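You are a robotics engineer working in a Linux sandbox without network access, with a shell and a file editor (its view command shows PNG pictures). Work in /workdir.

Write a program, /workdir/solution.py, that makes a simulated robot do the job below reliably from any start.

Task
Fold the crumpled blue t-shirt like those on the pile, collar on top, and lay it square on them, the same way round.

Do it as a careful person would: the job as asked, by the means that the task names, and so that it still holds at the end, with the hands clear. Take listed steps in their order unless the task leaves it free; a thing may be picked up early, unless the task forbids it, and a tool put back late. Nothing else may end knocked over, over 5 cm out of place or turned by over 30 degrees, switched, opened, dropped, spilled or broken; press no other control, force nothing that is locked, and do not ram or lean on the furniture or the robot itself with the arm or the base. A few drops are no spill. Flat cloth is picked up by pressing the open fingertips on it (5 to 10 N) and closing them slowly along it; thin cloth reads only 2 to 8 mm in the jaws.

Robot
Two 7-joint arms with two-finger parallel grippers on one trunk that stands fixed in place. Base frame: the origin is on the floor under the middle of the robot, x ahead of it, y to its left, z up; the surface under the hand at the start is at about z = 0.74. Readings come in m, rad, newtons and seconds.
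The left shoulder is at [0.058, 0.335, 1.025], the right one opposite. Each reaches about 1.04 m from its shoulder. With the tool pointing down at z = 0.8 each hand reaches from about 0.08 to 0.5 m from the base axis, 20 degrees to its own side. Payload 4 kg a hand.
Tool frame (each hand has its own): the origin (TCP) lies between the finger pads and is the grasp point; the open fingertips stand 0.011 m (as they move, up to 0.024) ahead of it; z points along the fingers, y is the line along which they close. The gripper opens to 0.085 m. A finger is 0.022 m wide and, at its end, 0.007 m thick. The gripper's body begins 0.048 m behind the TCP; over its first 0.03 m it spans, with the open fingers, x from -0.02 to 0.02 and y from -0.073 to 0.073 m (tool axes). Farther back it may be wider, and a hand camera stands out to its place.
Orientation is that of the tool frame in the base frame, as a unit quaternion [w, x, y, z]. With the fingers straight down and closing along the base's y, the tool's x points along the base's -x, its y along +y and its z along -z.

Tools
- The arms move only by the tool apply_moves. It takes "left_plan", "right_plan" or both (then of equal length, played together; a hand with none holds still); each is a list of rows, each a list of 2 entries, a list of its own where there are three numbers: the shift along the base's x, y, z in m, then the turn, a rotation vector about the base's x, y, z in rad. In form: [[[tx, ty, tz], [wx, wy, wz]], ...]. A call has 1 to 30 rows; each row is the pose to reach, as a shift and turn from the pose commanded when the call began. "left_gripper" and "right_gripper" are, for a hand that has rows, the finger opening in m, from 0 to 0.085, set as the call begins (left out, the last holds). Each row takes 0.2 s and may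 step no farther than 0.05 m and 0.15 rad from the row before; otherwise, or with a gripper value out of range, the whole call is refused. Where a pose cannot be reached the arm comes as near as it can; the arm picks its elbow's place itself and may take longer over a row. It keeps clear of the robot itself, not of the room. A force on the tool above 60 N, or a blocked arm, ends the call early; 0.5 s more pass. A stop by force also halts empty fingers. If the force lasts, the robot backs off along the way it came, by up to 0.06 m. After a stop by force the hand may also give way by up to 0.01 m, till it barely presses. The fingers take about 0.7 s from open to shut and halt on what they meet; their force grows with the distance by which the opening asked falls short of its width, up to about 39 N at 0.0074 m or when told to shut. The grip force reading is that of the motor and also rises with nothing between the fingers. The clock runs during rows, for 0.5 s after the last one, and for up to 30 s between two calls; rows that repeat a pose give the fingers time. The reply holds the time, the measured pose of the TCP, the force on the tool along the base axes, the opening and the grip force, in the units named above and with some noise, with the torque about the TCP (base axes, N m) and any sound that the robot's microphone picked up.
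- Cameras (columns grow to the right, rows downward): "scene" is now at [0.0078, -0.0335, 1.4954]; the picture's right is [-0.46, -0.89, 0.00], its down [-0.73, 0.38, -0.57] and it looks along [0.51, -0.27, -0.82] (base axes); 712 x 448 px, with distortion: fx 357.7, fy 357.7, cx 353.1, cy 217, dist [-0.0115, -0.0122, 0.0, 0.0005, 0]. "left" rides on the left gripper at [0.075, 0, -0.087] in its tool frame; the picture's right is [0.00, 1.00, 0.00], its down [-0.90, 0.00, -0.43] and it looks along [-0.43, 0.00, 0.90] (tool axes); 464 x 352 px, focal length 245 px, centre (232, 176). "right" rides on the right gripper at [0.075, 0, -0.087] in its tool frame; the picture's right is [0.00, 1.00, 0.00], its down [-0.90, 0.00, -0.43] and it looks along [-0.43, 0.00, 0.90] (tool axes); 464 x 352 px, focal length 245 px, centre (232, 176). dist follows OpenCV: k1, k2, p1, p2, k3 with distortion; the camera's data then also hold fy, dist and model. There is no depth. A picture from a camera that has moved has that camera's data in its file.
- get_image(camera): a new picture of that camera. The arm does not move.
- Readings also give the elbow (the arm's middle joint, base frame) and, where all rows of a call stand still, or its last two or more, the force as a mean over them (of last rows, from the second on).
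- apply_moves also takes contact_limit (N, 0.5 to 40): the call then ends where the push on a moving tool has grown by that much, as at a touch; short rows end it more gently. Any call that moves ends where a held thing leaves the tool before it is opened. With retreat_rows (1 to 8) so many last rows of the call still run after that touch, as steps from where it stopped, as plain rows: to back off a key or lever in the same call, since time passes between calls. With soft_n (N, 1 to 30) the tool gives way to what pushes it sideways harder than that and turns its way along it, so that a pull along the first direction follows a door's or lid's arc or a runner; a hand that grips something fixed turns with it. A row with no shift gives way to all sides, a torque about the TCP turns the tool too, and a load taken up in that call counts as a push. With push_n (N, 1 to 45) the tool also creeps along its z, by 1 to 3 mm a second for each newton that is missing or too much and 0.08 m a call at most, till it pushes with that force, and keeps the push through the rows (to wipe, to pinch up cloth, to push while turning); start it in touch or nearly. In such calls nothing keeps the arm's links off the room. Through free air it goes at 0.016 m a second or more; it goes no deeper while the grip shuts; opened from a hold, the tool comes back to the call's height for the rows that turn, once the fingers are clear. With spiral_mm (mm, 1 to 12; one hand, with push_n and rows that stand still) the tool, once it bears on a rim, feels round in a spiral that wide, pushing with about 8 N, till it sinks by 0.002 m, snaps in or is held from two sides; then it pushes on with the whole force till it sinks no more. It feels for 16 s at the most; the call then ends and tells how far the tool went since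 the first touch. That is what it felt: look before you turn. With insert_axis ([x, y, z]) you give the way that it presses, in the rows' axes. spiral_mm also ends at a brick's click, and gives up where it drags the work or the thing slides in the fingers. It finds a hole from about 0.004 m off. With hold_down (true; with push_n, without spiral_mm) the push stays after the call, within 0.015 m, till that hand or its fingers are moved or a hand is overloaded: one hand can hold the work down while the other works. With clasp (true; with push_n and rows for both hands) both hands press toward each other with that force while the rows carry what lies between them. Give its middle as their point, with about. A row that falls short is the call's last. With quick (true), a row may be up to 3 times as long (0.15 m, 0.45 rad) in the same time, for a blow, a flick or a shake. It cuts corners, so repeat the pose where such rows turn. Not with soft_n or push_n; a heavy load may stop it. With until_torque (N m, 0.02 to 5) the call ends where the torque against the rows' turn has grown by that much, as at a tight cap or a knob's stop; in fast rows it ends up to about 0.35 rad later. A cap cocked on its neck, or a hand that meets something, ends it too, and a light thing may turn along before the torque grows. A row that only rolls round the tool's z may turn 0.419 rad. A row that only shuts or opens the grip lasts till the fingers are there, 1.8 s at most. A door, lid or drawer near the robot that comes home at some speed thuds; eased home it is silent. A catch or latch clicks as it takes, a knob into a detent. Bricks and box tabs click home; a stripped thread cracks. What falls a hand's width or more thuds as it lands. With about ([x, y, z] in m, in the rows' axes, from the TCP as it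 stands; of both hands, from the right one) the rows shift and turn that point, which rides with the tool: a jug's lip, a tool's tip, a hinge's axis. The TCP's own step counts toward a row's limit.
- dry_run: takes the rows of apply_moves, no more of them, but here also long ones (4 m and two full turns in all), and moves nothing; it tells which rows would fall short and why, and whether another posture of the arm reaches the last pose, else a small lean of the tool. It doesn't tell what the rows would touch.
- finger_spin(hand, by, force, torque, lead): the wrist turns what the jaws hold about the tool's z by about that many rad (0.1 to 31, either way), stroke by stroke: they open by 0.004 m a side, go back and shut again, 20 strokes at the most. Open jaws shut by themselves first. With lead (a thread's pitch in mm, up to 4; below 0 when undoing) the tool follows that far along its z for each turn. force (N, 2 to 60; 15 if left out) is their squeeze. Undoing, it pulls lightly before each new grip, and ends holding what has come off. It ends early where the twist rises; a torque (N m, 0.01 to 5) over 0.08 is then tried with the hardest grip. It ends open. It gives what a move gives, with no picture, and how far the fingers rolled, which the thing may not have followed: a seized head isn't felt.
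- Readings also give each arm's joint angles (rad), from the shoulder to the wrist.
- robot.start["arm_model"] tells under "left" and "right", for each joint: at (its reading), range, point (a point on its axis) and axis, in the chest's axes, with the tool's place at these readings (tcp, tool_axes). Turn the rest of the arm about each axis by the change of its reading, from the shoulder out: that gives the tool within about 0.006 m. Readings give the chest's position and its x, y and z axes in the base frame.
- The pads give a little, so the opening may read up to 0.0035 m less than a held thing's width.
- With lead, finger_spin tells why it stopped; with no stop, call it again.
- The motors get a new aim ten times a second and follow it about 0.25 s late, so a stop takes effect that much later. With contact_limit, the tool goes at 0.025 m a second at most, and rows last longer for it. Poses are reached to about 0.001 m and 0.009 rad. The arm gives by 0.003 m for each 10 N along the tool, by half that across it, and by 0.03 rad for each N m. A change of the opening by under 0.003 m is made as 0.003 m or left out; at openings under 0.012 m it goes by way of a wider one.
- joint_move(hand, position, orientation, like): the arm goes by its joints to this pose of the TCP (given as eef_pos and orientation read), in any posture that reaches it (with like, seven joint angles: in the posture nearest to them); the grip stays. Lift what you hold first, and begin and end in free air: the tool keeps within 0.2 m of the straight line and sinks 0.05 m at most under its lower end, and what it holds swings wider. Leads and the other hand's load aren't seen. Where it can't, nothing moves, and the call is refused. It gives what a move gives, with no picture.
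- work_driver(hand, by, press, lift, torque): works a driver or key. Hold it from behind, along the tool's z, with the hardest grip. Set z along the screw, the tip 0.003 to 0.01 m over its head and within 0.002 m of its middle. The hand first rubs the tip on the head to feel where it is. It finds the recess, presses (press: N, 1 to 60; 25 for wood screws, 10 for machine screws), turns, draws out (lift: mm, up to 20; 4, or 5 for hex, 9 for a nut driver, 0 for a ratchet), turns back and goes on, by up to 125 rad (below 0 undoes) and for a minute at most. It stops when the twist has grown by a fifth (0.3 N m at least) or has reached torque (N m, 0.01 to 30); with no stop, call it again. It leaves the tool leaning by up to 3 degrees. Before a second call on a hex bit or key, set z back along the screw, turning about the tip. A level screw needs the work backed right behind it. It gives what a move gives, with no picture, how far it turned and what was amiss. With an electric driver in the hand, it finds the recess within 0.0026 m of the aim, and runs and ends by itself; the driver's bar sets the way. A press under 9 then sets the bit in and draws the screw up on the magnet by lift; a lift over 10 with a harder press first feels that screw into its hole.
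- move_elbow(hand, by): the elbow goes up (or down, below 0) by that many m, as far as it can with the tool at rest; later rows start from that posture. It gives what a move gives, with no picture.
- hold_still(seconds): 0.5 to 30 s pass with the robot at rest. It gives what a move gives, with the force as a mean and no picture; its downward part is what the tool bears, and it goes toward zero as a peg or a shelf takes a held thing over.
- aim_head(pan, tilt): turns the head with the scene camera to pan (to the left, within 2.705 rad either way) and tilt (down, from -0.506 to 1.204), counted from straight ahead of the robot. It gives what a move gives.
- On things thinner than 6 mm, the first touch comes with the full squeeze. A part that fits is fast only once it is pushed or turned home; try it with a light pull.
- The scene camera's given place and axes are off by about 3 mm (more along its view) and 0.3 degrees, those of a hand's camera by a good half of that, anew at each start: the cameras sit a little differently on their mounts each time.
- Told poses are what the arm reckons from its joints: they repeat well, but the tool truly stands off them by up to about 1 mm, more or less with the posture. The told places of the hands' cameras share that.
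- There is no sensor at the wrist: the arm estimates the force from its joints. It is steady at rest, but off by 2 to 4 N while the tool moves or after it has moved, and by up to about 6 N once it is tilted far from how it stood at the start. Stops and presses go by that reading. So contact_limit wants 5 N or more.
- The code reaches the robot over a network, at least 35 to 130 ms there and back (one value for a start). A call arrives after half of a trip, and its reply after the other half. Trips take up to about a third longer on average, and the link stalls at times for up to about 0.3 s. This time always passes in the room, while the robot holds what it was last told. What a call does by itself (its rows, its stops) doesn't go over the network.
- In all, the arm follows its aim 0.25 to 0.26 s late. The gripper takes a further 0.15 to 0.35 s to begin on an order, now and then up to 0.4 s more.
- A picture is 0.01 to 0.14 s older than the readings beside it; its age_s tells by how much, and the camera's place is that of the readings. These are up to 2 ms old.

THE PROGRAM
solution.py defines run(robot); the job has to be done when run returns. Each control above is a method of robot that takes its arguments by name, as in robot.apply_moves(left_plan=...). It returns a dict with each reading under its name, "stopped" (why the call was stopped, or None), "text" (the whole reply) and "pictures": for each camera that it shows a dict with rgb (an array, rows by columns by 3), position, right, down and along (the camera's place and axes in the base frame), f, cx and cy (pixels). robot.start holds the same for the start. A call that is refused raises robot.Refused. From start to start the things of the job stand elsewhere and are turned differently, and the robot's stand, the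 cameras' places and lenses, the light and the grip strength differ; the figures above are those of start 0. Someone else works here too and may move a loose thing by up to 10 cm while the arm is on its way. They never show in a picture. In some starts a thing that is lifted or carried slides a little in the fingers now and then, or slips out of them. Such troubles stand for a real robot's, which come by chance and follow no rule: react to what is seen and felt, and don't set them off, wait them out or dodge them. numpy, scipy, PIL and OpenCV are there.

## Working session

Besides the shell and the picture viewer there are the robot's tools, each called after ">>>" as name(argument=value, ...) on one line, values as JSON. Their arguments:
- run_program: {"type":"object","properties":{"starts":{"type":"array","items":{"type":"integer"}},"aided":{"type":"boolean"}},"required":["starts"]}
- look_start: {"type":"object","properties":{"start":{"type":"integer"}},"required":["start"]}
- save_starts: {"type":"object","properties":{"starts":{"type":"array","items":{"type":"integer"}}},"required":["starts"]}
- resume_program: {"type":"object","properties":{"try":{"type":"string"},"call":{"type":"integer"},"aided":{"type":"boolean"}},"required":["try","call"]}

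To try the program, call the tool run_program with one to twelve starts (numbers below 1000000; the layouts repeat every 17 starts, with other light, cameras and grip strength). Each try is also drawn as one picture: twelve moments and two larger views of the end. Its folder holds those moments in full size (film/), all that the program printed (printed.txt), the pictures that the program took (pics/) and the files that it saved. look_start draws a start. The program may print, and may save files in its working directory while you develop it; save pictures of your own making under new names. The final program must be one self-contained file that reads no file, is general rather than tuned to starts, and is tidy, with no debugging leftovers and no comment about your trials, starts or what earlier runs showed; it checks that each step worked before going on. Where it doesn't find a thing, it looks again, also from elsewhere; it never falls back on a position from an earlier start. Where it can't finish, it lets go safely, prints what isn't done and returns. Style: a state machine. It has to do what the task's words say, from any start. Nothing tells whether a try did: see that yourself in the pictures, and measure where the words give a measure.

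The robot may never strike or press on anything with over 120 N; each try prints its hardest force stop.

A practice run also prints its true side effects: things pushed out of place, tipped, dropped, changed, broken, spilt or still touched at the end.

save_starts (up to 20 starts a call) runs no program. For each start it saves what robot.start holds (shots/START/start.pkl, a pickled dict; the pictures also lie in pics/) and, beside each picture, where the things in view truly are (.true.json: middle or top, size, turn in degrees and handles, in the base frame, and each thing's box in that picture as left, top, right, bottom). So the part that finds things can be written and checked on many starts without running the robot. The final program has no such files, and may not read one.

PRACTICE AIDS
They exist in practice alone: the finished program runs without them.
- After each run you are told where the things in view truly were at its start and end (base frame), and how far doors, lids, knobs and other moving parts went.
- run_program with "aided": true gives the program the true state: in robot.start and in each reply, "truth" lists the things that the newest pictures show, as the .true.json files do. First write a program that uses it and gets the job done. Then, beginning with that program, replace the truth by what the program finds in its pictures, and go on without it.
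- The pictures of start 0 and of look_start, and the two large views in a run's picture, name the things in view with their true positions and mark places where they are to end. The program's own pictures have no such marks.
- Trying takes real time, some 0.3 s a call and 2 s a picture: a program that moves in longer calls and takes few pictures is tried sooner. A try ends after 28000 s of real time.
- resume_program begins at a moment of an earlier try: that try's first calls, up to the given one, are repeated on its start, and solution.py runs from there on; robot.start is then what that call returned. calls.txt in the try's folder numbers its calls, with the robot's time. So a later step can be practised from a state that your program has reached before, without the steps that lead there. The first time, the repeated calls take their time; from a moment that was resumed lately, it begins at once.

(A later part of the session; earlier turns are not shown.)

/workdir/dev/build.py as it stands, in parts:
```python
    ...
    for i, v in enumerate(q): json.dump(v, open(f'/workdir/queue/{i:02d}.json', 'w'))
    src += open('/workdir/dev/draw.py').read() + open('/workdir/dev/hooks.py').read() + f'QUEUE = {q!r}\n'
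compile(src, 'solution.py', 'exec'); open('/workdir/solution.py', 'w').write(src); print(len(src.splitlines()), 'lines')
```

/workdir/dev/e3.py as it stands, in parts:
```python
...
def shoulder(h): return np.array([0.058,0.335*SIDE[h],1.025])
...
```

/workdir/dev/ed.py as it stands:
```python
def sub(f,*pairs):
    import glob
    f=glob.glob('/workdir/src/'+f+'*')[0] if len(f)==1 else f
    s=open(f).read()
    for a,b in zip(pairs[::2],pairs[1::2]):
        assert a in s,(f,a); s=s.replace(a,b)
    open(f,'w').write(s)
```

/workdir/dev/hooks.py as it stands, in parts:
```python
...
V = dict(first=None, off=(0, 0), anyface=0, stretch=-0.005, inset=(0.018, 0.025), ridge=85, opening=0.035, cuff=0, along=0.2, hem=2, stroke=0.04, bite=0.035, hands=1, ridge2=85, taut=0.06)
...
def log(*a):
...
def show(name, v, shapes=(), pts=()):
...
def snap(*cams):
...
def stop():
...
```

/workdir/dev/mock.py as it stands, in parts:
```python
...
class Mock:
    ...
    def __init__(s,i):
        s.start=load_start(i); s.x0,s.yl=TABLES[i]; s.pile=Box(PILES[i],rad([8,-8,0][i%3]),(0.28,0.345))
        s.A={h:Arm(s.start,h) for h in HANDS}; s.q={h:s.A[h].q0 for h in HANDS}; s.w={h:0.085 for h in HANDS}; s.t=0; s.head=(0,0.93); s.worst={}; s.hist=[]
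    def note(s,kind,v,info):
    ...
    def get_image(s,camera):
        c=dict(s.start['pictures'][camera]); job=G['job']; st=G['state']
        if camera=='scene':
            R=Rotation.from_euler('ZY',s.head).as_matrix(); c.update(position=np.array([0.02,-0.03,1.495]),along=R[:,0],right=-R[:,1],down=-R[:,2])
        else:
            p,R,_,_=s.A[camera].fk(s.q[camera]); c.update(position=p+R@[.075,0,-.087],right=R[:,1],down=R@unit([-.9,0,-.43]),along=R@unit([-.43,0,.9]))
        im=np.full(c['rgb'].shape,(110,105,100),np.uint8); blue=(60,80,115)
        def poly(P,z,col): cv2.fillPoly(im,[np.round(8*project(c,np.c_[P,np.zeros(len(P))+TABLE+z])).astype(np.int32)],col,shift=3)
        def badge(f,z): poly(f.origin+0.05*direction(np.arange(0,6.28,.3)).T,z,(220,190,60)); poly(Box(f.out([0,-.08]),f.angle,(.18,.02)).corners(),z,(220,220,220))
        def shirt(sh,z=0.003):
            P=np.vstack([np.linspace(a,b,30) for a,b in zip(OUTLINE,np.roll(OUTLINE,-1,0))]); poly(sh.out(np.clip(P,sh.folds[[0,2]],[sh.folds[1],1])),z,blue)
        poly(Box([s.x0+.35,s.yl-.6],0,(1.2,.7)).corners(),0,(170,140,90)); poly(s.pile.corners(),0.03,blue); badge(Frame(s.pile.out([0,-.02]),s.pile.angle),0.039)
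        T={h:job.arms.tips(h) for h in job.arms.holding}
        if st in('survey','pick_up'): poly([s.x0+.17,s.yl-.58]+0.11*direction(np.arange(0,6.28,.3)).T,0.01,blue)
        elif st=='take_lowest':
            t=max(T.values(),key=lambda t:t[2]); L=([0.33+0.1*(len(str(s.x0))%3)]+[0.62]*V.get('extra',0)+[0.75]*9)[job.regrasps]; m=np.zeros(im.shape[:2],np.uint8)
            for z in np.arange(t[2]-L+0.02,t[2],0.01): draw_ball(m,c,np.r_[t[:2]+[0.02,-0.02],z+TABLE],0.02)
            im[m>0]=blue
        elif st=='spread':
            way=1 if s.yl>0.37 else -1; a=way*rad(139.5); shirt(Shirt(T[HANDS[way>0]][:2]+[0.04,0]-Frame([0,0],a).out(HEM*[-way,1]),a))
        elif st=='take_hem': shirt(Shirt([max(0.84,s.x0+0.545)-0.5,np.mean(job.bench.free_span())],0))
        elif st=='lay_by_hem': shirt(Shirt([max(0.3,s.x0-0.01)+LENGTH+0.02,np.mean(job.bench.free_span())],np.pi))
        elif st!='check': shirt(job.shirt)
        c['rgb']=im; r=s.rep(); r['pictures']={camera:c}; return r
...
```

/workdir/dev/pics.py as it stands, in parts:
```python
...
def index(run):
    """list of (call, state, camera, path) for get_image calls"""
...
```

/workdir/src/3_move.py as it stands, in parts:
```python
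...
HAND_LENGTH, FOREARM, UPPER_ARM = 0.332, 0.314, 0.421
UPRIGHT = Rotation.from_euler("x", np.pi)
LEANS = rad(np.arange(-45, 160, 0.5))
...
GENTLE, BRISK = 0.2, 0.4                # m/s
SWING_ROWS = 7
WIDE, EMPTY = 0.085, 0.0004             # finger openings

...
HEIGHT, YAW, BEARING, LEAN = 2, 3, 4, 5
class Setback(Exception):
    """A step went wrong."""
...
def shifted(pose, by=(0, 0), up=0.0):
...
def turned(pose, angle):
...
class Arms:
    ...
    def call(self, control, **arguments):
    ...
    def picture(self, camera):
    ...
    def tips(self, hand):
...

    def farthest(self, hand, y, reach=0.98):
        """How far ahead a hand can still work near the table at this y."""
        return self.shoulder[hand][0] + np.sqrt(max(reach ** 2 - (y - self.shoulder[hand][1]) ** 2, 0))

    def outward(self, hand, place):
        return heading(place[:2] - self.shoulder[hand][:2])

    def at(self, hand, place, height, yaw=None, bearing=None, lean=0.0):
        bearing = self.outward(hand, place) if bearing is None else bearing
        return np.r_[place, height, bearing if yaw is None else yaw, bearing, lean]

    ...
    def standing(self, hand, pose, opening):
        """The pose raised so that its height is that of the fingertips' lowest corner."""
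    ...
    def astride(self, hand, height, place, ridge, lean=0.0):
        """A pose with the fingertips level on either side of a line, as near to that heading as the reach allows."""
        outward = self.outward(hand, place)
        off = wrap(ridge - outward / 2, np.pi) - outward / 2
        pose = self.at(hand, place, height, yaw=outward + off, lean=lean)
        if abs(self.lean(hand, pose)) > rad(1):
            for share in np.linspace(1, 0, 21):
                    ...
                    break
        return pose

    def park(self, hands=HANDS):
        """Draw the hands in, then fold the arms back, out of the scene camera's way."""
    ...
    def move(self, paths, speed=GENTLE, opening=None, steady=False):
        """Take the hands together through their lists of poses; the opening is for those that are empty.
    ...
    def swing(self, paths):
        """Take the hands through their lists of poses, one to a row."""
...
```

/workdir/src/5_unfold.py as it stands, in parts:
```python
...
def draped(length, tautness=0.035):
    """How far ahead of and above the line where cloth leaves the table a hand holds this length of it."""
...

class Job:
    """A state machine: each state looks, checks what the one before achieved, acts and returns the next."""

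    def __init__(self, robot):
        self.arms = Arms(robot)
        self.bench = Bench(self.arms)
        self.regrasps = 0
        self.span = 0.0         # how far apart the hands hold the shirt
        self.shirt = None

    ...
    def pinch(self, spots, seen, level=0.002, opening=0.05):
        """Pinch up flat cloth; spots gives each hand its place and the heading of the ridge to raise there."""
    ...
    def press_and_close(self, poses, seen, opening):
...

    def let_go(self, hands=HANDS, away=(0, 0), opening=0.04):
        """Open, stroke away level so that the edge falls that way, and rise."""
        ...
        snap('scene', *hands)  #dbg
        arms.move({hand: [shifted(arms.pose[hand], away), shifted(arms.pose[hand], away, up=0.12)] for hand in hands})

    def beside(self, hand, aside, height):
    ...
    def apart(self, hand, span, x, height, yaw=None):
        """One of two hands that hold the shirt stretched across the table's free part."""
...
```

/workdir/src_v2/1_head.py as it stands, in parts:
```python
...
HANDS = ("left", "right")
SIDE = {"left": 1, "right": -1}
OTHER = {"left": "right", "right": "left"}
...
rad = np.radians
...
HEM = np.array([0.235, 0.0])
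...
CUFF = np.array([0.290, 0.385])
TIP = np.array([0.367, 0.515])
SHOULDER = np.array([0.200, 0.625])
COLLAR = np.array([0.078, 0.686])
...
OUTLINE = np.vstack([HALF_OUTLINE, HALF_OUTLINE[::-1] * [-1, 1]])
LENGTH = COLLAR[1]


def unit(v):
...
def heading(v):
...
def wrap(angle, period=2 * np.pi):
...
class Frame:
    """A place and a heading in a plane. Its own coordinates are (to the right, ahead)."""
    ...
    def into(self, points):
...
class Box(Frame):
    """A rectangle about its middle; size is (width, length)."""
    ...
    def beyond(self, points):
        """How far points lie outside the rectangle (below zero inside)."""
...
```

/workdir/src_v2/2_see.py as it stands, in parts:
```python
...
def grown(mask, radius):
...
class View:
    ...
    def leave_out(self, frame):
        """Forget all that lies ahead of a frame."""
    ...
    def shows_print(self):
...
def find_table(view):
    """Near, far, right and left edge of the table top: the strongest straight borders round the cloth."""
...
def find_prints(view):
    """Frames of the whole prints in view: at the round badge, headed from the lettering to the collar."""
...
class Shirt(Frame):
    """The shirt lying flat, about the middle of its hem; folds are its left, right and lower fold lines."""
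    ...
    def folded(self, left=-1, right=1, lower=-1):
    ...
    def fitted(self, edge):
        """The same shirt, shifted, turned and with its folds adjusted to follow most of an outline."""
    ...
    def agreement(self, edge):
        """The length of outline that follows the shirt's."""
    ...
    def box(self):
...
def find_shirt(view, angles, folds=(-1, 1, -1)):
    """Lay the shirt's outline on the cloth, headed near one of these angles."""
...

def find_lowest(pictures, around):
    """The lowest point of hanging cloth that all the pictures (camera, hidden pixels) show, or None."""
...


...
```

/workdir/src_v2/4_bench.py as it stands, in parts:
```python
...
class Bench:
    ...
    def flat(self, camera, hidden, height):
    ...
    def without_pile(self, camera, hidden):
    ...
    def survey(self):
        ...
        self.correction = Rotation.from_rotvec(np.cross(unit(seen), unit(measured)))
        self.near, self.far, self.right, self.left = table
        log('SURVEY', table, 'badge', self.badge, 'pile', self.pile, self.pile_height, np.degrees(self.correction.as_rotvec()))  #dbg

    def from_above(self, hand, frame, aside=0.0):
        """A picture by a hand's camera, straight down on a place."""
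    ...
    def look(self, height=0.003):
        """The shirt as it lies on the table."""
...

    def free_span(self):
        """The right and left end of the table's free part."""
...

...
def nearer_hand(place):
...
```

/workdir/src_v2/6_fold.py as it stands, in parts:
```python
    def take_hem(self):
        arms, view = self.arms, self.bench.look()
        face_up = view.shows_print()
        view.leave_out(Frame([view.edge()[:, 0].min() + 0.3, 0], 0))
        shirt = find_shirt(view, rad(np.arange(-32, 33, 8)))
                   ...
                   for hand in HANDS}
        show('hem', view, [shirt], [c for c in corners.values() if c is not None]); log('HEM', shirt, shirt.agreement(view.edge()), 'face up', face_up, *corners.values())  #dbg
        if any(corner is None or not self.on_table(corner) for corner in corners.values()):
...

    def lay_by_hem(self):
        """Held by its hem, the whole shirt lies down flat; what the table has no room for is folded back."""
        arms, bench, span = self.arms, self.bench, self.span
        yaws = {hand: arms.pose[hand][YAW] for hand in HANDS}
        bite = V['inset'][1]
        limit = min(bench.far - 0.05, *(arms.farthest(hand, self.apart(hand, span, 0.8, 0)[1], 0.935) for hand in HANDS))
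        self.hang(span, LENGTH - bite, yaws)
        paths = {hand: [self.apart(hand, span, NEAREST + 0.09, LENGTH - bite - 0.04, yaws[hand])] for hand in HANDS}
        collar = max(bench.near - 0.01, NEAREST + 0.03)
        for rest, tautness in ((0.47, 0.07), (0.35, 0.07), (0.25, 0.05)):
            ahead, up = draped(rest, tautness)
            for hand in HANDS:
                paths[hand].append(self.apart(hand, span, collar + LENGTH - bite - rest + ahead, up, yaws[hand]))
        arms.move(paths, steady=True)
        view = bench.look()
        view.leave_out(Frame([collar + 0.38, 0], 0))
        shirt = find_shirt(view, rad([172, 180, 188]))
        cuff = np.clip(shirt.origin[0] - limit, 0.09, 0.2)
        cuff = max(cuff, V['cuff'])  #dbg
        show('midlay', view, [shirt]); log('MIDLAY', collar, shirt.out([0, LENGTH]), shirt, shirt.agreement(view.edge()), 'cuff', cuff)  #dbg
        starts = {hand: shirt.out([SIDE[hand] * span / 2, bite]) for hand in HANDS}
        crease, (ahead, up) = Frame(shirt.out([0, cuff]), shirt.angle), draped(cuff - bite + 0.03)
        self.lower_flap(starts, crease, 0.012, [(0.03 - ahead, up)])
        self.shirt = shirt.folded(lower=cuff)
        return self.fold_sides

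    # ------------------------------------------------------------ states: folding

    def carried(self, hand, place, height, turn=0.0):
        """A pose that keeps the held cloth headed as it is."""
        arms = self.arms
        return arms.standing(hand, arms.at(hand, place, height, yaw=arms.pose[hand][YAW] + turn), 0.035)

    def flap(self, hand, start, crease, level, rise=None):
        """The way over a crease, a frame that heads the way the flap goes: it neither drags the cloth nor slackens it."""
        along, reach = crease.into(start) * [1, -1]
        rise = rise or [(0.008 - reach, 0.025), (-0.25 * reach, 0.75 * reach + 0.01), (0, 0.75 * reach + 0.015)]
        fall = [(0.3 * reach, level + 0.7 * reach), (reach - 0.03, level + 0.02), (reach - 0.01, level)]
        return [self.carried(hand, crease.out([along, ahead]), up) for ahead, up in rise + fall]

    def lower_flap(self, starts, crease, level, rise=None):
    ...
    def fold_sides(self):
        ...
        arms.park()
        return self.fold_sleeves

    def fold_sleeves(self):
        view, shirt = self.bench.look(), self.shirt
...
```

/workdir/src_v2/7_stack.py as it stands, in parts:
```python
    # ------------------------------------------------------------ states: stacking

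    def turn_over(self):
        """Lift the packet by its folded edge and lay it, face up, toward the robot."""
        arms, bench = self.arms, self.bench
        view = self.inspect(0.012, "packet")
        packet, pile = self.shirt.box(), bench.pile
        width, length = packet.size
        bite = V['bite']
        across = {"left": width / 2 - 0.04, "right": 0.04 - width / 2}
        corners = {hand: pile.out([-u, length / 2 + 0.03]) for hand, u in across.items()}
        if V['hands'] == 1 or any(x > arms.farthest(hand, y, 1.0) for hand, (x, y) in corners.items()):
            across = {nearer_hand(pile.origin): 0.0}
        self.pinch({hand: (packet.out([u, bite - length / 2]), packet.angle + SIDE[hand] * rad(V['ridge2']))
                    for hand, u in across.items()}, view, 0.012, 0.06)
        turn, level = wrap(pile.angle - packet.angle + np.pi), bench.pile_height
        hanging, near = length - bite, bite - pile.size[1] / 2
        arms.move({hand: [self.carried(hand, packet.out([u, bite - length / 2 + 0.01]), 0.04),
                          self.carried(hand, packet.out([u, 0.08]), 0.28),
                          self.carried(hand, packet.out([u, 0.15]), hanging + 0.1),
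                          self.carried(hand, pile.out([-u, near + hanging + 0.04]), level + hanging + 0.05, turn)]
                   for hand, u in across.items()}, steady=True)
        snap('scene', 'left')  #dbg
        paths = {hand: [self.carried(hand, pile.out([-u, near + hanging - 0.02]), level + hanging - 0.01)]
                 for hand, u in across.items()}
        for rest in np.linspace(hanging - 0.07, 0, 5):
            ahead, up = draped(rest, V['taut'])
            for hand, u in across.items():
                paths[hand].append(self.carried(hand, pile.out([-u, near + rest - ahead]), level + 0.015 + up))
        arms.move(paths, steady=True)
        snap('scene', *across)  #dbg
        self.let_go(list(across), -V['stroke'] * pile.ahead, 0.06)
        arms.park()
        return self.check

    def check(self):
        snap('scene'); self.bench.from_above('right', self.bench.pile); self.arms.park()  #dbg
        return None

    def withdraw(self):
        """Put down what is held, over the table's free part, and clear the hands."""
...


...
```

View /tmp/s.png

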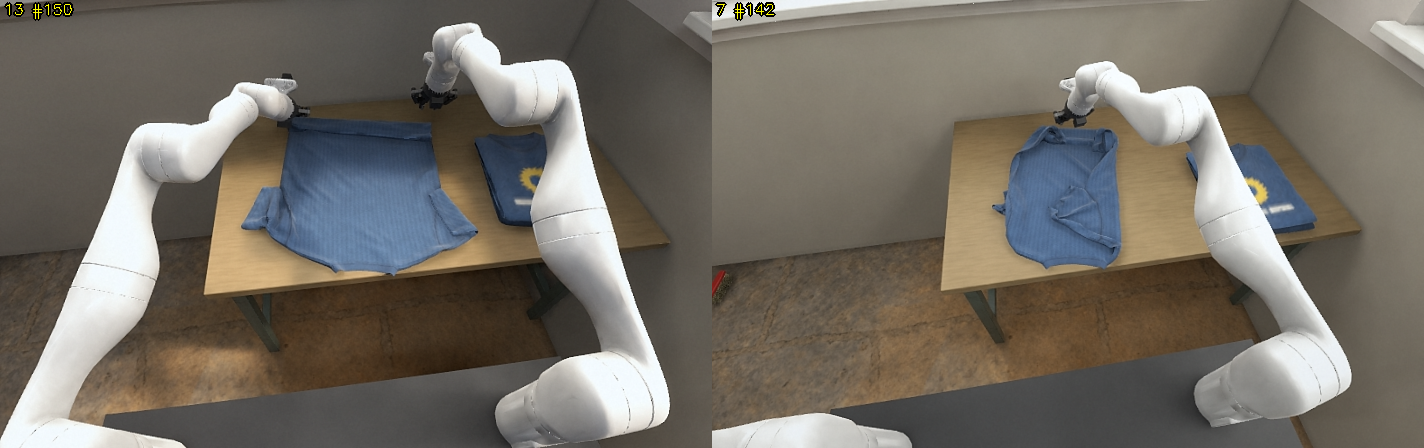

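```bash
cd /workdir && python - <<'E'
s=open('src/6_fold.py').read()
head=s[:s.index('    def lay_by_hem')]
head=head.replace("        face_up = view.shows_print()\n","").replace(" 'face up', face_up,","")
body='''    def lay_by_hem(self):
        """Swing the shirt out to the table's far edge, lay it face down and fold in the held corners."""
        arms, bench = self.arms, self.bench
        bite, extra = V['inset'][1], 0.0
        for _ in range(3):
            self.cast(LENGTH - bite, extra)
            view = bench.look()
            view.leave_out(Frame([bench.far - 0.4, 0], np.pi))
            edge, middle = view.edge(), np.mean(bench.free_span())
            collar = edge[np.abs(edge[:, 1] - middle) < 0.13, 0].max(initial=0)
            shirt = Shirt([collar - LENGTH, middle], 0)
            shirt = shirt.fitted(edge[off_sleeves(shirt.into(edge))])
            show('midlay', view, [shirt]); log('MIDLAY', bench.far, collar, shirt, shirt.agreement(edge))  #dbg
            if collar > bench.far - 0.025:
                break
            extra = min(extra + bench.far - collar, 0.12)
        else:
            raise Setback("the shirt does not swing far enough")
        self.shirt = Shirt([min(bench.near + 0.005, collar - LENGTH - 0.008), middle], 0)
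        self.shirt.angle = heading(shirt.out([0, LENGTH]) - self.shirt.origin)
        corners = {hand: self.shirt.out([-SIDE[hand] * self.span / 2, bite]) for hand in HANDS}
        arms.move({hand: [self.carried(hand, corner + [0.035, 0], 0.09), self.carried(hand, corner, 0.012)]
                   for hand, corner in corners.items()})
        snap('scene')  #dbg
        if view.shows_print():
            raise Setback("the shirt lies face up")
        for hand, corner in corners.items():
            crease = self.side_crease(hand)
            arms.move({hand: self.flap(hand, corner, crease, V['spare'], 0.012)})
            self.let_go([hand], 0.04 * crease.ahead)
            arms.park([hand])
        return self.fold_sleeves

    def cast(self, length, extra):
        """One step forward swings the hanging shirt out; it is set down at the end of that swing and half laid."""
        arms, collar = self.arms, self.bench.far + 0.005

        def both(way):
            return {hand: [self.apart(hand, self.span, x, height, arms.pose[hand][YAW]) for x, height in way]
                    for hand in HANDS}

        end = min(collar - 0.15, *(arms.farthest(hand, self.apart(hand, self.span, 1, 0)[1], 0.88) for hand in HANDS))
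        step, top = V['gain'] * (collar - end) + extra, length + V['clear']
        arms.move(both([((arms.tips("left")[0] + end - step) / 2, 0.3), (end - step, top)]), BRISK, steady=True)
        arms.call("hold_still", seconds=1.0)
        snap('scene')  #dbg
        arms.swing(both([(end - share * step, top - drop) for share, drop in V['cast']]))
        snap('scene')  #dbg
        arms.move(both([(collar - length + rest - draped(rest, 0.07)[0], draped(rest, 0.07)[1])
                        for rest in (0.45, 0.35, 0.25)]))

    # ------------------------------------------------------------ states: folding

    def carried(self, hand, place, height):
        """A pose that keeps the held cloth headed as it is."""
        arms = self.arms
        return arms.standing(hand, arms.at(hand, arms.within_reach(hand, place), height, arms.pose[hand][YAW]), RELEASE)

    def flap(self, hand, start, crease, spare, level):
        """The way over a crease, a frame that heads the way the flap goes, to a little short of the mirrored place."""
        along, reach = crease.into(start) * [1, -1]
        way = (0.008 - reach, 0.025), (-0.35 * reach, 0.7 * reach), (0.1 * reach, 0.72 * reach), (reach - spare, level)
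        return [self.carried(hand, crease.out([along, ahead]), up) for ahead, up in way]

    def side_crease(self, hand):
        return Frame(self.shirt.out([-SIDE[hand] * self.bench.pile.size[0] / 2, 0]), self.shirt.angle - SIDE[hand] * np.pi / 2)

    def fold_sleeves(self):
        """Fold in the side whose sleeve lies out farthest, till neither does."""
        arms, view = self.arms, self.bench.look()
        edge = view.edge()
        edge = edge[self.shirt.into(edge)[:, 1] > 0.35]
        hand = min(HANDS, key=lambda hand: self.side_crease(hand).into(edge)[:, 1].min())
        crease = self.side_crease(hand)
        out = -crease.into(edge)[:, 1]
        show('sleeves', view, [self.shirt]); log('TIPS', hand, out.max(), self.shirt.into(edge[out.argmax()]))  #dbg
        self.folds_made += 1
        if out.max() < 0.05 or self.folds_made > 4:
            half = self.bench.pile.size[0] / 2
            self.shirt = self.shirt.folded(-half, half)
            return self.fold_hem
        spot = inside(view, edge[out > out.max() - 0.008].mean(0), 0.016)
        self.pinch({hand: (spot, self.shirt.angle)}, view, opening=0.045)
        u, v = self.shirt.into(spot)
        arms.move({hand: self.flap(hand, self.shirt.out([u, max(v, TIP[1] - 0.01)]), crease, 0.05, 0.045)})
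        for _ in range(3):
            excess = self.excess(crease, OTHER[hand])
            if abs(excess) < 0.005:
                break
            arms.move({hand: [self.carried(hand, arms.pose[hand][:2] + 1.8 * excess * crease.ahead, 0.045)]})
        arms.move({hand: [self.carried(hand, arms.pose[hand][:2], 0.018)]})
        self.let_go([hand], 0.03 * crease.ahead)
        arms.park([hand])
        return self.fold_sleeves

    def excess(self, crease, camera):
        """How far the fold beside the chest still lies outside its crease."""
        edge = np.vstack([self.bench.outline(name, 0.008) for name in ("scene", camera)])
        out, up = -crease.into(edge)[:, 1], self.shirt.into(edge)[:, 1]
        beside = (out > -0.06) & (np.abs(up - 0.48) < 0.12)
        log('EXCESS', self.shirt.into(self.arms.tips(OTHER[camera])[:2]), [np.median(out[m]) if m.any() else 9 for m in [(out > -0.06) & (np.abs(up - v) < 0.025) for v in np.arange(0.05, 0.61, 0.05)]])  #dbg
        return np.median(out[beside]) if beside.sum() > 10 else 0.0

    def inspect(self, height, what):
        """Find the partly folded shirt again and make sure that it has the shape it should."""
        view = self.bench.look(height)
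        shirt = find_shirt(view, self.shirt.angle + rad(np.arange(-16, 17, 8)), self.shirt.folds)
        depth = shirt.depth(view.edge())
        show(what, view, [shirt]); log('INSPECT', what, self.shirt, '->', shirt, 'out', -depth.min(), 'in', depth.max(), 'size', shirt.box().size)  #dbg
        if np.abs(depth).max() > 0.15:
            stop()  #dbg
            raise Setback(f"the {what} is not neat")
        self.shirt = shirt
        return view

    def fold_hem(self):
        """Fold the hem up to the shoulders."""
        arms, view, shirt = self.arms, self.inspect(0.008, "strip"), self.shirt
        view.leave_out(Frame([self.bench.near - 0.01, 0], np.pi))
        spots = {hand: inside(view, shirt.out([u, 0]), V['hembite']) for hand, u in zip(HANDS, shirt.folds)}
        self.pinch({hand: (spot, shirt.angle + SIDE[hand] * rad(V['ridge3'])) for hand, spot in spots.items()}, view, 0.005)
        lower = max(LENGTH - COLLAR_RISE - self.bench.pile.size[1], 0.3)
        arms.move({hand: self.flap(hand, spot, Frame(shirt.out([0, lower]), shirt.angle), V['spare3'], 0.025)
                   for hand, spot in spots.items()})
        self.let_go(HANDS, 0.025 * shirt.ahead)
        arms.park()
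        self.shirt = shirt.folded(*shirt.folds[:2], lower)
        return self.turn_over

'''
open('src/6_fold.py','w').write(head+body)
import sys; sys.path.insert(0,'dev')
from ed import sub
sub('1','LENGTH = COLLAR[1]\n','LENGTH, COLLAR_RISE = COLLAR[1], 0.02\n')
sub('2','''def find_lowest(''','''def off_sleeves(own):
    """Which points of the flat shirt belong to its sides, shoulders and collar."""
    return (own[:, 1] < CUFF[1] - 0.02) | (np.abs(own[:, 0]) < SHOULDER[0] - 0.02)


def inside(view, place, margin):
    """The nearest point to a place that has cloth all round it for this margin."""
    points = view.points(~grown(~view.cloth, round(margin / view.STEP)))
    return points[np.argmin(np.linalg.norm(points - place, axis=1))] if len(points) else place


def find_lowest(''')
sub('3','WIDE, EMPTY = 0.085, 0.0004             # finger openings','WIDE, RELEASE, EMPTY = 0.085, 0.04, 0.0004      # finger openings',
'''    def outward(self''','''    def within_reach(self, hand, place):
        out = place - self.shoulder[hand][:2]
        return self.shoulder[hand][:2] + min(np.linalg.norm(out), REACH) * unit(out)

    def outward(self''','''UPRIGHT = ''','''REACH = 0.99                            # from the shoulder, measured level
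UPRIGHT = ''','def farthest(self, hand, y, reach=0.98)','def farthest(self, hand, y, reach)')
sub('4','''    def free_span(''','''    def outline(self, camera, height):
        """What a camera shows of the shirt's outline, past the arms."""
        return self.flat(*self.without_pile(*self.picture(camera)), height).edge()

    def free_span(''')
sub('5','''away=(0, 0), opening=0.04):''','''away=(0, 0), opening=RELEASE):''','''        arms.move({hand: [shifted(arms.pose[hand], away), shifted(arms.pose[hand], away, up=0.12)] for hand in hands})
''','''        ends = {hand: np.r_[arms.within_reach(hand, arms.pose[hand][:2] + away), arms.pose[hand][2:]] for hand in hands}
        arms.move({hand: [end, shifted(end, up=0.12)] for hand, end in ends.items()})
''','''        self.regrasps = 0
''','''        self.regrasps = self.folds_made = 0
''')
sub('6','''        return self.fold_sleeves

    def cast''','''        self.folds_made = 0
        return self.fold_sleeves

    def cast''')
E
grep -h "SURVEY" runs/010*/log.txt | cut -c1-200
```

```text
SURVEY [0.3325, 1.0325, -0.6425, 0.5575] badge <[ 0.535 -0.421] 10.6 []> pile <[ 0.562 -0.418] 10.3 [0.275 0.338]> 0.0372 [-0.3997, -0.5653, 0.0491]
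SURVEY [0.1925, 0.8925, -0.605, 0.595] badge <[ 0.418 -0.388] 3.9 []> pile <[ 0.449 -0.388] 3.2 [0.274 0.342]> 0.0398 [-0.0759, -0.3589, 0.1571]
SURVEY [0.2425, 0.9425, -0.64, 0.56] badge <[ 0.528 -0.399] -1.9 []> pile <[ 0.559 -0.403] -2.6 [0.276 0.346]> 0.0327 [-0.4231, -0.0476, -0.2714]
SURVEY [0.395, 1.095, -0.9, 0.3] badge <[ 0.622 -0.606] -5.1 []> pile <[ 0.654 -0.611] -5.7 [0.275 0.345]> 0.0377 [0.0634, -0.2179, 0.2338]
SURVEY [0.3325, 1.0325, -0.8475, 0.3525] badge <[ 0.554 -0.556] -6.8 []> pile <[ 0.585 -0.562] -7.3 [0.277 0.346]> 0.0365 [-0.241, -0.2978, 0.0478]
SURVEY [0.4, 1.1, -0.5975, 0.6025] badge <[ 0.587 -0.382] -1.8 []> pile <[ 0.619 -0.385] -2.3 [0.276 0.345]> 0.0347 [-0.1031, 0.0663, -0.1171]
SURVEY [0.195, 0.895, -0.8025, 0.3975] badge <[ 0.438 -0.546] -9.8 []> pile <[ 0.469 -0.552] -10.5 [0.278 0.343]> 0.0334 [0.1949, -0.2299, 0.2849]
SURVEY [0.2, 0.9, -0.485, 0.715] badge <[ 0.406 -0.225] -9.9 []> pile <[ 0.436 -0.233] -10.4 [0.278 0.346]> 0.0341 [-0.4565, 0.2779, -0.3404]
SURVEY [0.3575, 1.0575, -0.8425, 0.3575] badge <[ 0.572 -0.597] 5.8 []> pile <[ 0.603 -0.597] 5.2 [0.274 0.343]> 0.0372 [-0.0712, 0.1862, -0.2077]
SURVEY [0.255, 0.955, -1.05, 0.15] badge <[ 0.452 -0.84 ] 1.3 []> pile <[ 0.484 -0.842] 1.1 [0.278 0.347]> 0.0358 [0.1127, 0.0521, 0.0091]
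SURVEY [0.25, 0.95, -0.5475, 0.6525] badge <[ 0.456 -0.31 ] -1.1 []> pile <[ 0.487 -0.313] -1.3 [0.278 0.347]> 0.0348 [0.1101, 0.0524, 0.0433]
SURVEY [0.3925, 1.0925, -0.95, 0.25] badge <[ 0.563 -0.66 ] -1.3 []> pile <[ 0.594 -0.663] -1.9 [0.274 0.344]> 0.0351 [0.0976, 0.0244, 0.0519]
```

```bash
cd /workdir && python - <<'E'
s=open('src/7_stack.py').read()
tail=s[s.index('    def withdraw'):]
body='''    # ------------------------------------------------------------ states: stacking

    def turn_over(self):
        """Pinch the packet's fold with crossed hands, lift it and uncross them: now its face is turned away."""
        arms, view = self.arms, self.inspect(0.012, "packet")
        packet = self.shirt.box()
        upper = nearer_hand(packet.origin)
        lower, way = OTHER[upper], SIDE[upper]
        self.span = packet.size[0] - 2 * V['corner']
        fold = Frame(packet.out([0, V['bite'] - packet.size[1] / 2]), packet.angle - way * np.pi)
        spots = self.ends(fold)
        slant = np.interp(abs(packet.origin[1]), [0, 0.15], [0.4, 0]) * arms.outward(lower, spots[lower])
        poses = {lower: arms.at(lower, spots[lower], 0.01, bearing=slant, lean=rad(56)),
                 upper: arms.at(upper, spots[upper], 0.01, packet.angle - way * rad(V['yawh']), packet.angle)}
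        poses = {hand: arms.standing(hand, pose, V['open2']) for hand, pose in poses.items()}
        for hand, pose in poses.items():
            arms.move({hand: [shifted(pose, up=0.2), shifted(pose, up=0.06)]}, BRISK, V['open2'])
        self.press_and_close(poses, view, V['open2'])
        top = self.bench.pile_height + packet.size[1] + 0.06
        centre = np.array([0.54, 0.7 * packet.origin[1]])
        paths = {hand: [shifted(pose, up=0.05)] for hand, pose in poses.items()}
        for share, height, turn in [(0.4, 0.25, 0)] + [(1, top, turn) for turn in np.linspace(0.1, 1, 7)]:
            places = self.ends(Frame(fold.origin + share * (centre - fold.origin), fold.angle * (1 - turn)))
            for hand, pose in poses.items():
                bearing = pose[BEARING] + turn * (arms.outward(hand, places[hand]) - pose[BEARING])
                lean = rad(np.interp(turn, [0, 0.1, 0.6, 1], [75, 90, 80, 35])) * (hand == lower)
                paths[hand].append(arms.at(hand, places[hand], height, pose[YAW] - turn * fold.angle, bearing, lean))
        arms.move({hand: path[:3] for hand, path in paths.items()})
        snap('scene')  #dbg
        arms.move({hand: path[3:] for hand, path in paths.items()}, steady=True)
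        snap('scene')  #dbg
        return self.stack

    def ends(self, fold):
        return {hand: fold.out([-SIDE[hand] * self.span / 2, 0]) for hand in HANDS}

    def shortfall(self, fold):
        """How far the held fold has to keep to one side for both hands to reach it."""
        for aside in np.arange(0, 0.4, 0.005):
            shift = aside * np.sign(fold.origin[1]) * fold.right
            if all(np.allclose(self.arms.within_reach(hand, end + shift), end + shift) for hand, end in self.ends(fold).items()):
                break
        return shift

    def stack(self):
        """Lay the packet on the pile, collar first and toward the robot, as squarely as both hands reach."""
        arms, pile, level = self.arms, self.bench.pile, self.bench.pile_height
        length = self.shirt.box().size[1]
        hanging = length - V['bite']
        last, first = (Frame(pile.out([0, ahead]), pile.angle) for ahead in (V['bite'] - length / 2 + COLLAR_RISE / 2, length / 2 + V['over']))
        last.origin += self.shortfall(last)
        first.origin += self.shortfall(first)
        aside = (1 - V['slant']) * last.into(first.origin)[0] * pile.right
        laid = Frame(last.origin + aside, heading(first.origin - last.origin - aside))
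        log('STACK', first, laid, last, pile)  #dbg

        def both(way):
            return {hand: [self.carried(hand, self.ends(fold)[hand], level + height, rad(V['lean'])) for fold, height in way]
                    for hand in HANDS}

        first.angle = laid.angle
        arms.move(both([(first, hanging + 0.05)]), steady=True)
        snap('scene')  #dbg
        way = [(first, hanging + 0.01)]
        for rest in np.linspace(hanging - 0.07, 0, 5):
            ahead, up = draped(rest, V['taut'])
            way.append((Frame(laid.out([0, rest - ahead]), laid.angle), 0.015 + up))
        arms.move(both(way), steady=True)
        if np.abs(self.ends(last)["left"] - self.ends(laid)["left"]).max() > 0.004:
            snap('scene')  #dbg
            arms.move(both([(last, 0.018)]), 0.1)
        self.let_go(HANDS, -V['stroke'] * pile.ahead, 0.055)
        arms.park()
        self.tugs = 0
        return self.square_up

    def find_packet(self, expected):
        """The packet's rectangle, from its print and the folds that were measured before it was turned over."""
        view = self.bench.flat(*self.bench.picture(), self.bench.pile_height + PACKET_HEIGHT)
        badges = find_prints(view)
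        if not badges:
            raise Setback("the print does not show on the packet")
        badge = max(badges, key=lambda badge: np.linalg.norm(badge.origin - self.bench.badge.origin))
        u, v = self.shirt.into(self.shirt.box().origin)
        packet = Box(badge.out([-u, v - BADGE]), badge.angle, self.shirt.box().size)
        show('stacked', view, [packet, self.bench.pile])  #dbg
        return packet

    def square_up(self):
        """Tug the packet by its edge till it lies square on the pile."""
        arms, pile = self.arms, self.bench.pile
        goal = Box(pile.out([0, COLLAR_RISE / 2]), pile.angle, self.shirt.box().size)
        packet = self.find_packet(goal)
        error = np.linalg.norm(goal.corners() - packet.corners(), axis=1).max()
        log('SQUARE', packet, goal, error)  #dbg
        if error < 0.012 or self.tugs >= V['tugs']:
            return self.check
        self.tugs += 1
        spot, ridge, pull, turn = plan_tug(packet, goal)
        hand, level = nearer_hand(spot), self.bench.pile_height
        self.pinch({hand: (spot, ridge)}, None, 0.012 + level * (pile.beyond(spot) < 0.035), 0.06)
        arms.move({hand: [self.carried(hand, spot, level + 0.022), turned(self.carried(hand, spot + pull, level + 0.02), turn)]}, 0.1)
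        self.let_go([hand], 0.02 * unit(spot - packet.origin), 0.06)
        arms.park([hand])
        return self.square_up

    def check(self):
        snap('scene'); self.bench.from_above('right', self.bench.pile); self.arms.park()  #dbg
        return None

'''
open('src/7_stack.py','w').write(body+tail)
import sys; sys.path.insert(0,'dev')
from ed import sub
sub('1','LENGTH, COLLAR_RISE = COLLAR[1], 0.02\n','LENGTH, COLLAR_RISE, BADGE = COLLAR[1], 0.02, 0.46\nPACKET_HEIGHT = 0.018\n')
sub('6','''    def carried(self, hand, place, height):''','''    def carried(self, hand, place, height, lean=0.0):''','''        return arms.standing(hand, arms.at(hand, arms.within_reach(hand, place), height, arms.pose[hand][YAW]), RELEASE)''',
'''        pose = arms.at(hand, arms.within_reach(hand, place), height, arms.pose[hand][YAW], lean=lean)
        return arms.standing(hand, pose, RELEASE)''')
sub('3','''        bearing = self.outward(hand, place) if bearing is None else bearing
        return np.r_[place, height, bearing if yaw is None else yaw, bearing, lean]''','''        outward = self.outward(hand, place)
        bearing = outward if bearing is None else bearing
        yaw = np.clip(bearing if yaw is None else yaw, outward - WRIST_TURN, outward + WRIST_TURN)
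        return np.r_[place, height, yaw, bearing, lean]''','UPRIGHT = ','WRIST_TURN = rad(160)\nUPRIGHT = ')
sub('5','''class Job:''','''def plan_tug(packet, goal, gyration=0.12):
    """Where to pinch a sliding packet, along which ridge, how far to pull it, and how it will turn."""
    wanted = np.r_[goal.origin - packet.origin, wrap(goal.angle - packet.angle)]
    weights, options = np.array([1, 1, 0.22]), []
    corners = Box(packet.out([0, -COLLAR_RISE]), packet.angle, packet.size - [0, 2 * COLLAR_RISE]).corners(-0.018)
    for start, end in zip(corners, np.roll(corners, -1, 0)):
        for spot in np.linspace(start, end, 17)[1:-1]:
            lever = spot - packet.origin
            across = np.array([-lever[1], lever[0]])
            turning = across / (gyration ** 2 + lever @ lever)
            effect = np.vstack([np.eye(2) - np.outer(across, turning), turning])
            pull = np.linalg.lstsq(weights[:, None] * effect, weights * wanted, rcond=None)[0]
            pushing = max(-pull @ unit(lever), 0)
            options.append((np.linalg.norm(weights * (effect @ pull - wanted)) + 2 * pushing,
                            (spot, heading(end - start), pull, turning @ pull)))
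    return min(options, key=lambda option: option[0])[1]


class Job:''','self.regrasps = self.folds_made = 0','self.regrasps = self.folds_made = self.tugs = 0')
sub('4','''        self.near, self.far, self.right, self.left = table
''','''        camera.update({key: self.correction.apply(camera[key]) for key in ("right", "down", "along")})
        self.near, self.far, self.right, self.left = table = find_table(self.flat(camera, hidden, 0))
''')
s=open('dev/hooks.py').read().split('\n')
s=[("V = dict(first=None, off=(0, 0), anyface=0, stretch=0.005, inset=(0.022, 0.025), ridge=45, opening=0.045, spare=0.03, gain=0.9, clear=0.045, cast=[(.67,0),(.33,0),(0,0),(0,.02),(0,.07),(0,.12),(.15,.17)], hembite=0.022, ridge3=30, spare3=0.02, corner=0.035, bite=0.018, yawh=160, open2=0.06, over=0.02, slant=0, lean=25, taut=0.06, stroke=0.035, tugs=3)" if l.startswith('V = ') else l) for l in s]
open('dev/hooks.py','w').write('\n'.join(s))
sub('/workdir/dev/mock.py','''shirt(Shirt([max(0.3,s.x0-0.01)+LENGTH+0.02,np.mean(job.bench.free_span())],np.pi))
        elif st!='check': shirt(job.shirt)''','''shirt(Shirt([s.x0+0.01,np.mean(job.bench.free_span())],0))
        elif st=='fold_sleeves':
            if T: s.done|=set(T)
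            shirt(job.shirt.folded(-0.14 if 'left' in s.done else -0.33,0.14 if 'right' in s.done else 0.33))
        elif st=='square_up':
            b=Box(s.pile.out([[-0.07,0],[0.01,-0.03],[0,0]][min(s.pulls,2)]),s.pile.angle+0.1*(s.pulls<2),s.pile.size); poly(b.corners(),0.05,blue); badge(Frame(b.out([0,-.033]),b.angle),0.055)
            s.pulls=job.tugs+(not T)
        elif st not in('check','stack'): shirt(job.shirt)''','s.hist=[]','s.hist=[]; s.done=set(); s.pulls=0',
'''shirt(Shirt(T[HANDS[way>0]][:2]+[0.04,0]-Frame([0,0],a).out(HEM*[-way,1]),a))''','''sh=Shirt(T[HANDS[way>0]][:2]+[0.04,0]-Frame([0,0],a).out(HEM*[-way,1]),a); shirt(sh); badge(Frame(sh.out([0,.46]),a),0.003)''',"-2.7,","-2.9,")
E
python dev/build.py dev && (python dev/mock.py "dict()" 0 1 2 3 4 5 6 7 8 > /tmp/a.txt 2>&1 & M=2 python dev/mock.py "dict()" 9 10 11 12 13 14 15 16 > /tmp/b.txt 2>&1; wait; cat /tmp/a.txt /tmp/b.txt | cut -c1-200)
```

```text
1410 lines
START 0 time 294 last check
     turn_over LOW 0.01 117 right
     stack WOUND 0.154 123 ('right', array([-0.44,  0.49,  0.16,  2.09, -0.19,  0.45,  3.05]))
START 1 time 292 last check
     lay_by_sleeves BACK 0.015 44 left
     fold_hem BACK 0.014 106 left
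     turn_over LOW 0.01 116 right
     turn_over ARMS<3cm 0.028 117 [0, 1]
     stack WOUND 0.154 122 ('right', array([-0.35,  0.38,  0.27,  2.37, -0.17,  0.52,  3.05]))
     square_up WALL<5cm 0.008 132 [ 0.52 -0.56  0.94  0.02]
lay_by_hem: the shirt does not swing far enough
lay_by_hem: the shirt does not swing far enough
lay_by_hem: the shirt does not swing far enough
START 2 time 428 last lay_by_hem lay_byr lay_byr lay_byr
lay_by_hem: step
lay_by_hem: step
lay_by_hem: step
START 3 time 347 last lay_by_hem
lay_by_hem: step
lay_by_hem: step
lay_by_hem: step
START 4 time 349 last lay_by_hem pick_ul pick_ul pick_ul
START 5 time 327 last check surveyr pick_ul fold_hl turn_ol turn_ol turn_ol turn_ol stackl checkr
     turn_over ERR 0.01 123 ('left', array([ 0.57, -0.37,  0.77]), array([ 1.23,  1.66,  0.78,  0.03,  0.19,  1.18, -1.46]))
     turn_over LOW 0.009 126 left
     turn_over ARMS<3cm 0.047 130 [1, 0]
     turn_over HEAD 0.032 131 left
     stack ARMS<3cm 0.017 138 [3, 0]
     stack HEAD 0.009 138 left
START 6 time 291 last check
     turn_over LOW 0.01 117 right
     turn_over ARMS<3cm 0.038 118 [0, 1]
lay_by_hem: step
lay_by_hem: step
lay_by_hem: step
START 7 time 352 last lay_by_hem pick_ul pick_ul pick_ul
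lay_by_hem: step
lay_by_hem: step
lay_by_hem: step
START 8 time 350 last lay_by_hem pick_ul pick_ul pick_ul
START 9 time 303 last check pick_ul
     turn_over LOW 0.01 118 left
     turn_over ARMS<3cm 0.027 119 [1, 0]
     stack ARMS<3cm 0.024 126 [3, 0]
lay_by_hem: step
lay_by_hem: step
lay_by_hem: step
START 10 time 351 last lay_by_hem pick_ul pick_ul pick_ul
START 11 time 305 last check pick_ul stackl
     turn_over LOW 0.01 118 left
     stack WOUND 0.154 121 ('left', array([ 0.65,  0.74, -0.21,  1.16, -0.43, -0.22,  3.05]))
START 12 time 293 last check
     turn_over LOW 0.01 117 right
     turn_over ARMS<3cm 0.008 118 [0, 1]
     stack WOUND 0.154 123 ('right', array([-0.4 ,  0.48,  0.18,  2.1 , -0.19,  0.5 ,  3.05]))
lay_by_hem: step
lay_by_hem: step
lay_by_hem: step
START 13 time 350 last lay_by_hem pick_ul pick_ul pick_ul
lay_by_hem: step
lay_by_hem: step
lay_by_hem: step
START 14 time 347 last lay_by_hem pick_ul pick_ul pick_ul
lay_by_hem: step
lay_by_hem: step
lay_by_hem: step
START 15 time 346 last lay_by_hem
START 16 time 294 last check
     lay_by_sleeves BACK 0.022 45 right
     turn_over LOW 0.01 117 right
     turn_over WOUND 0.053 119 ('right', array([ 1.48,  0.09,  1.18,  1.45, -0.17,  1.05,  2.95]))
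     stack WOUND 0.154 124 ('right', array([-0.79,  0.5 ,  0.22,  2.07, -0.19,  0.59,  3.05]))
```

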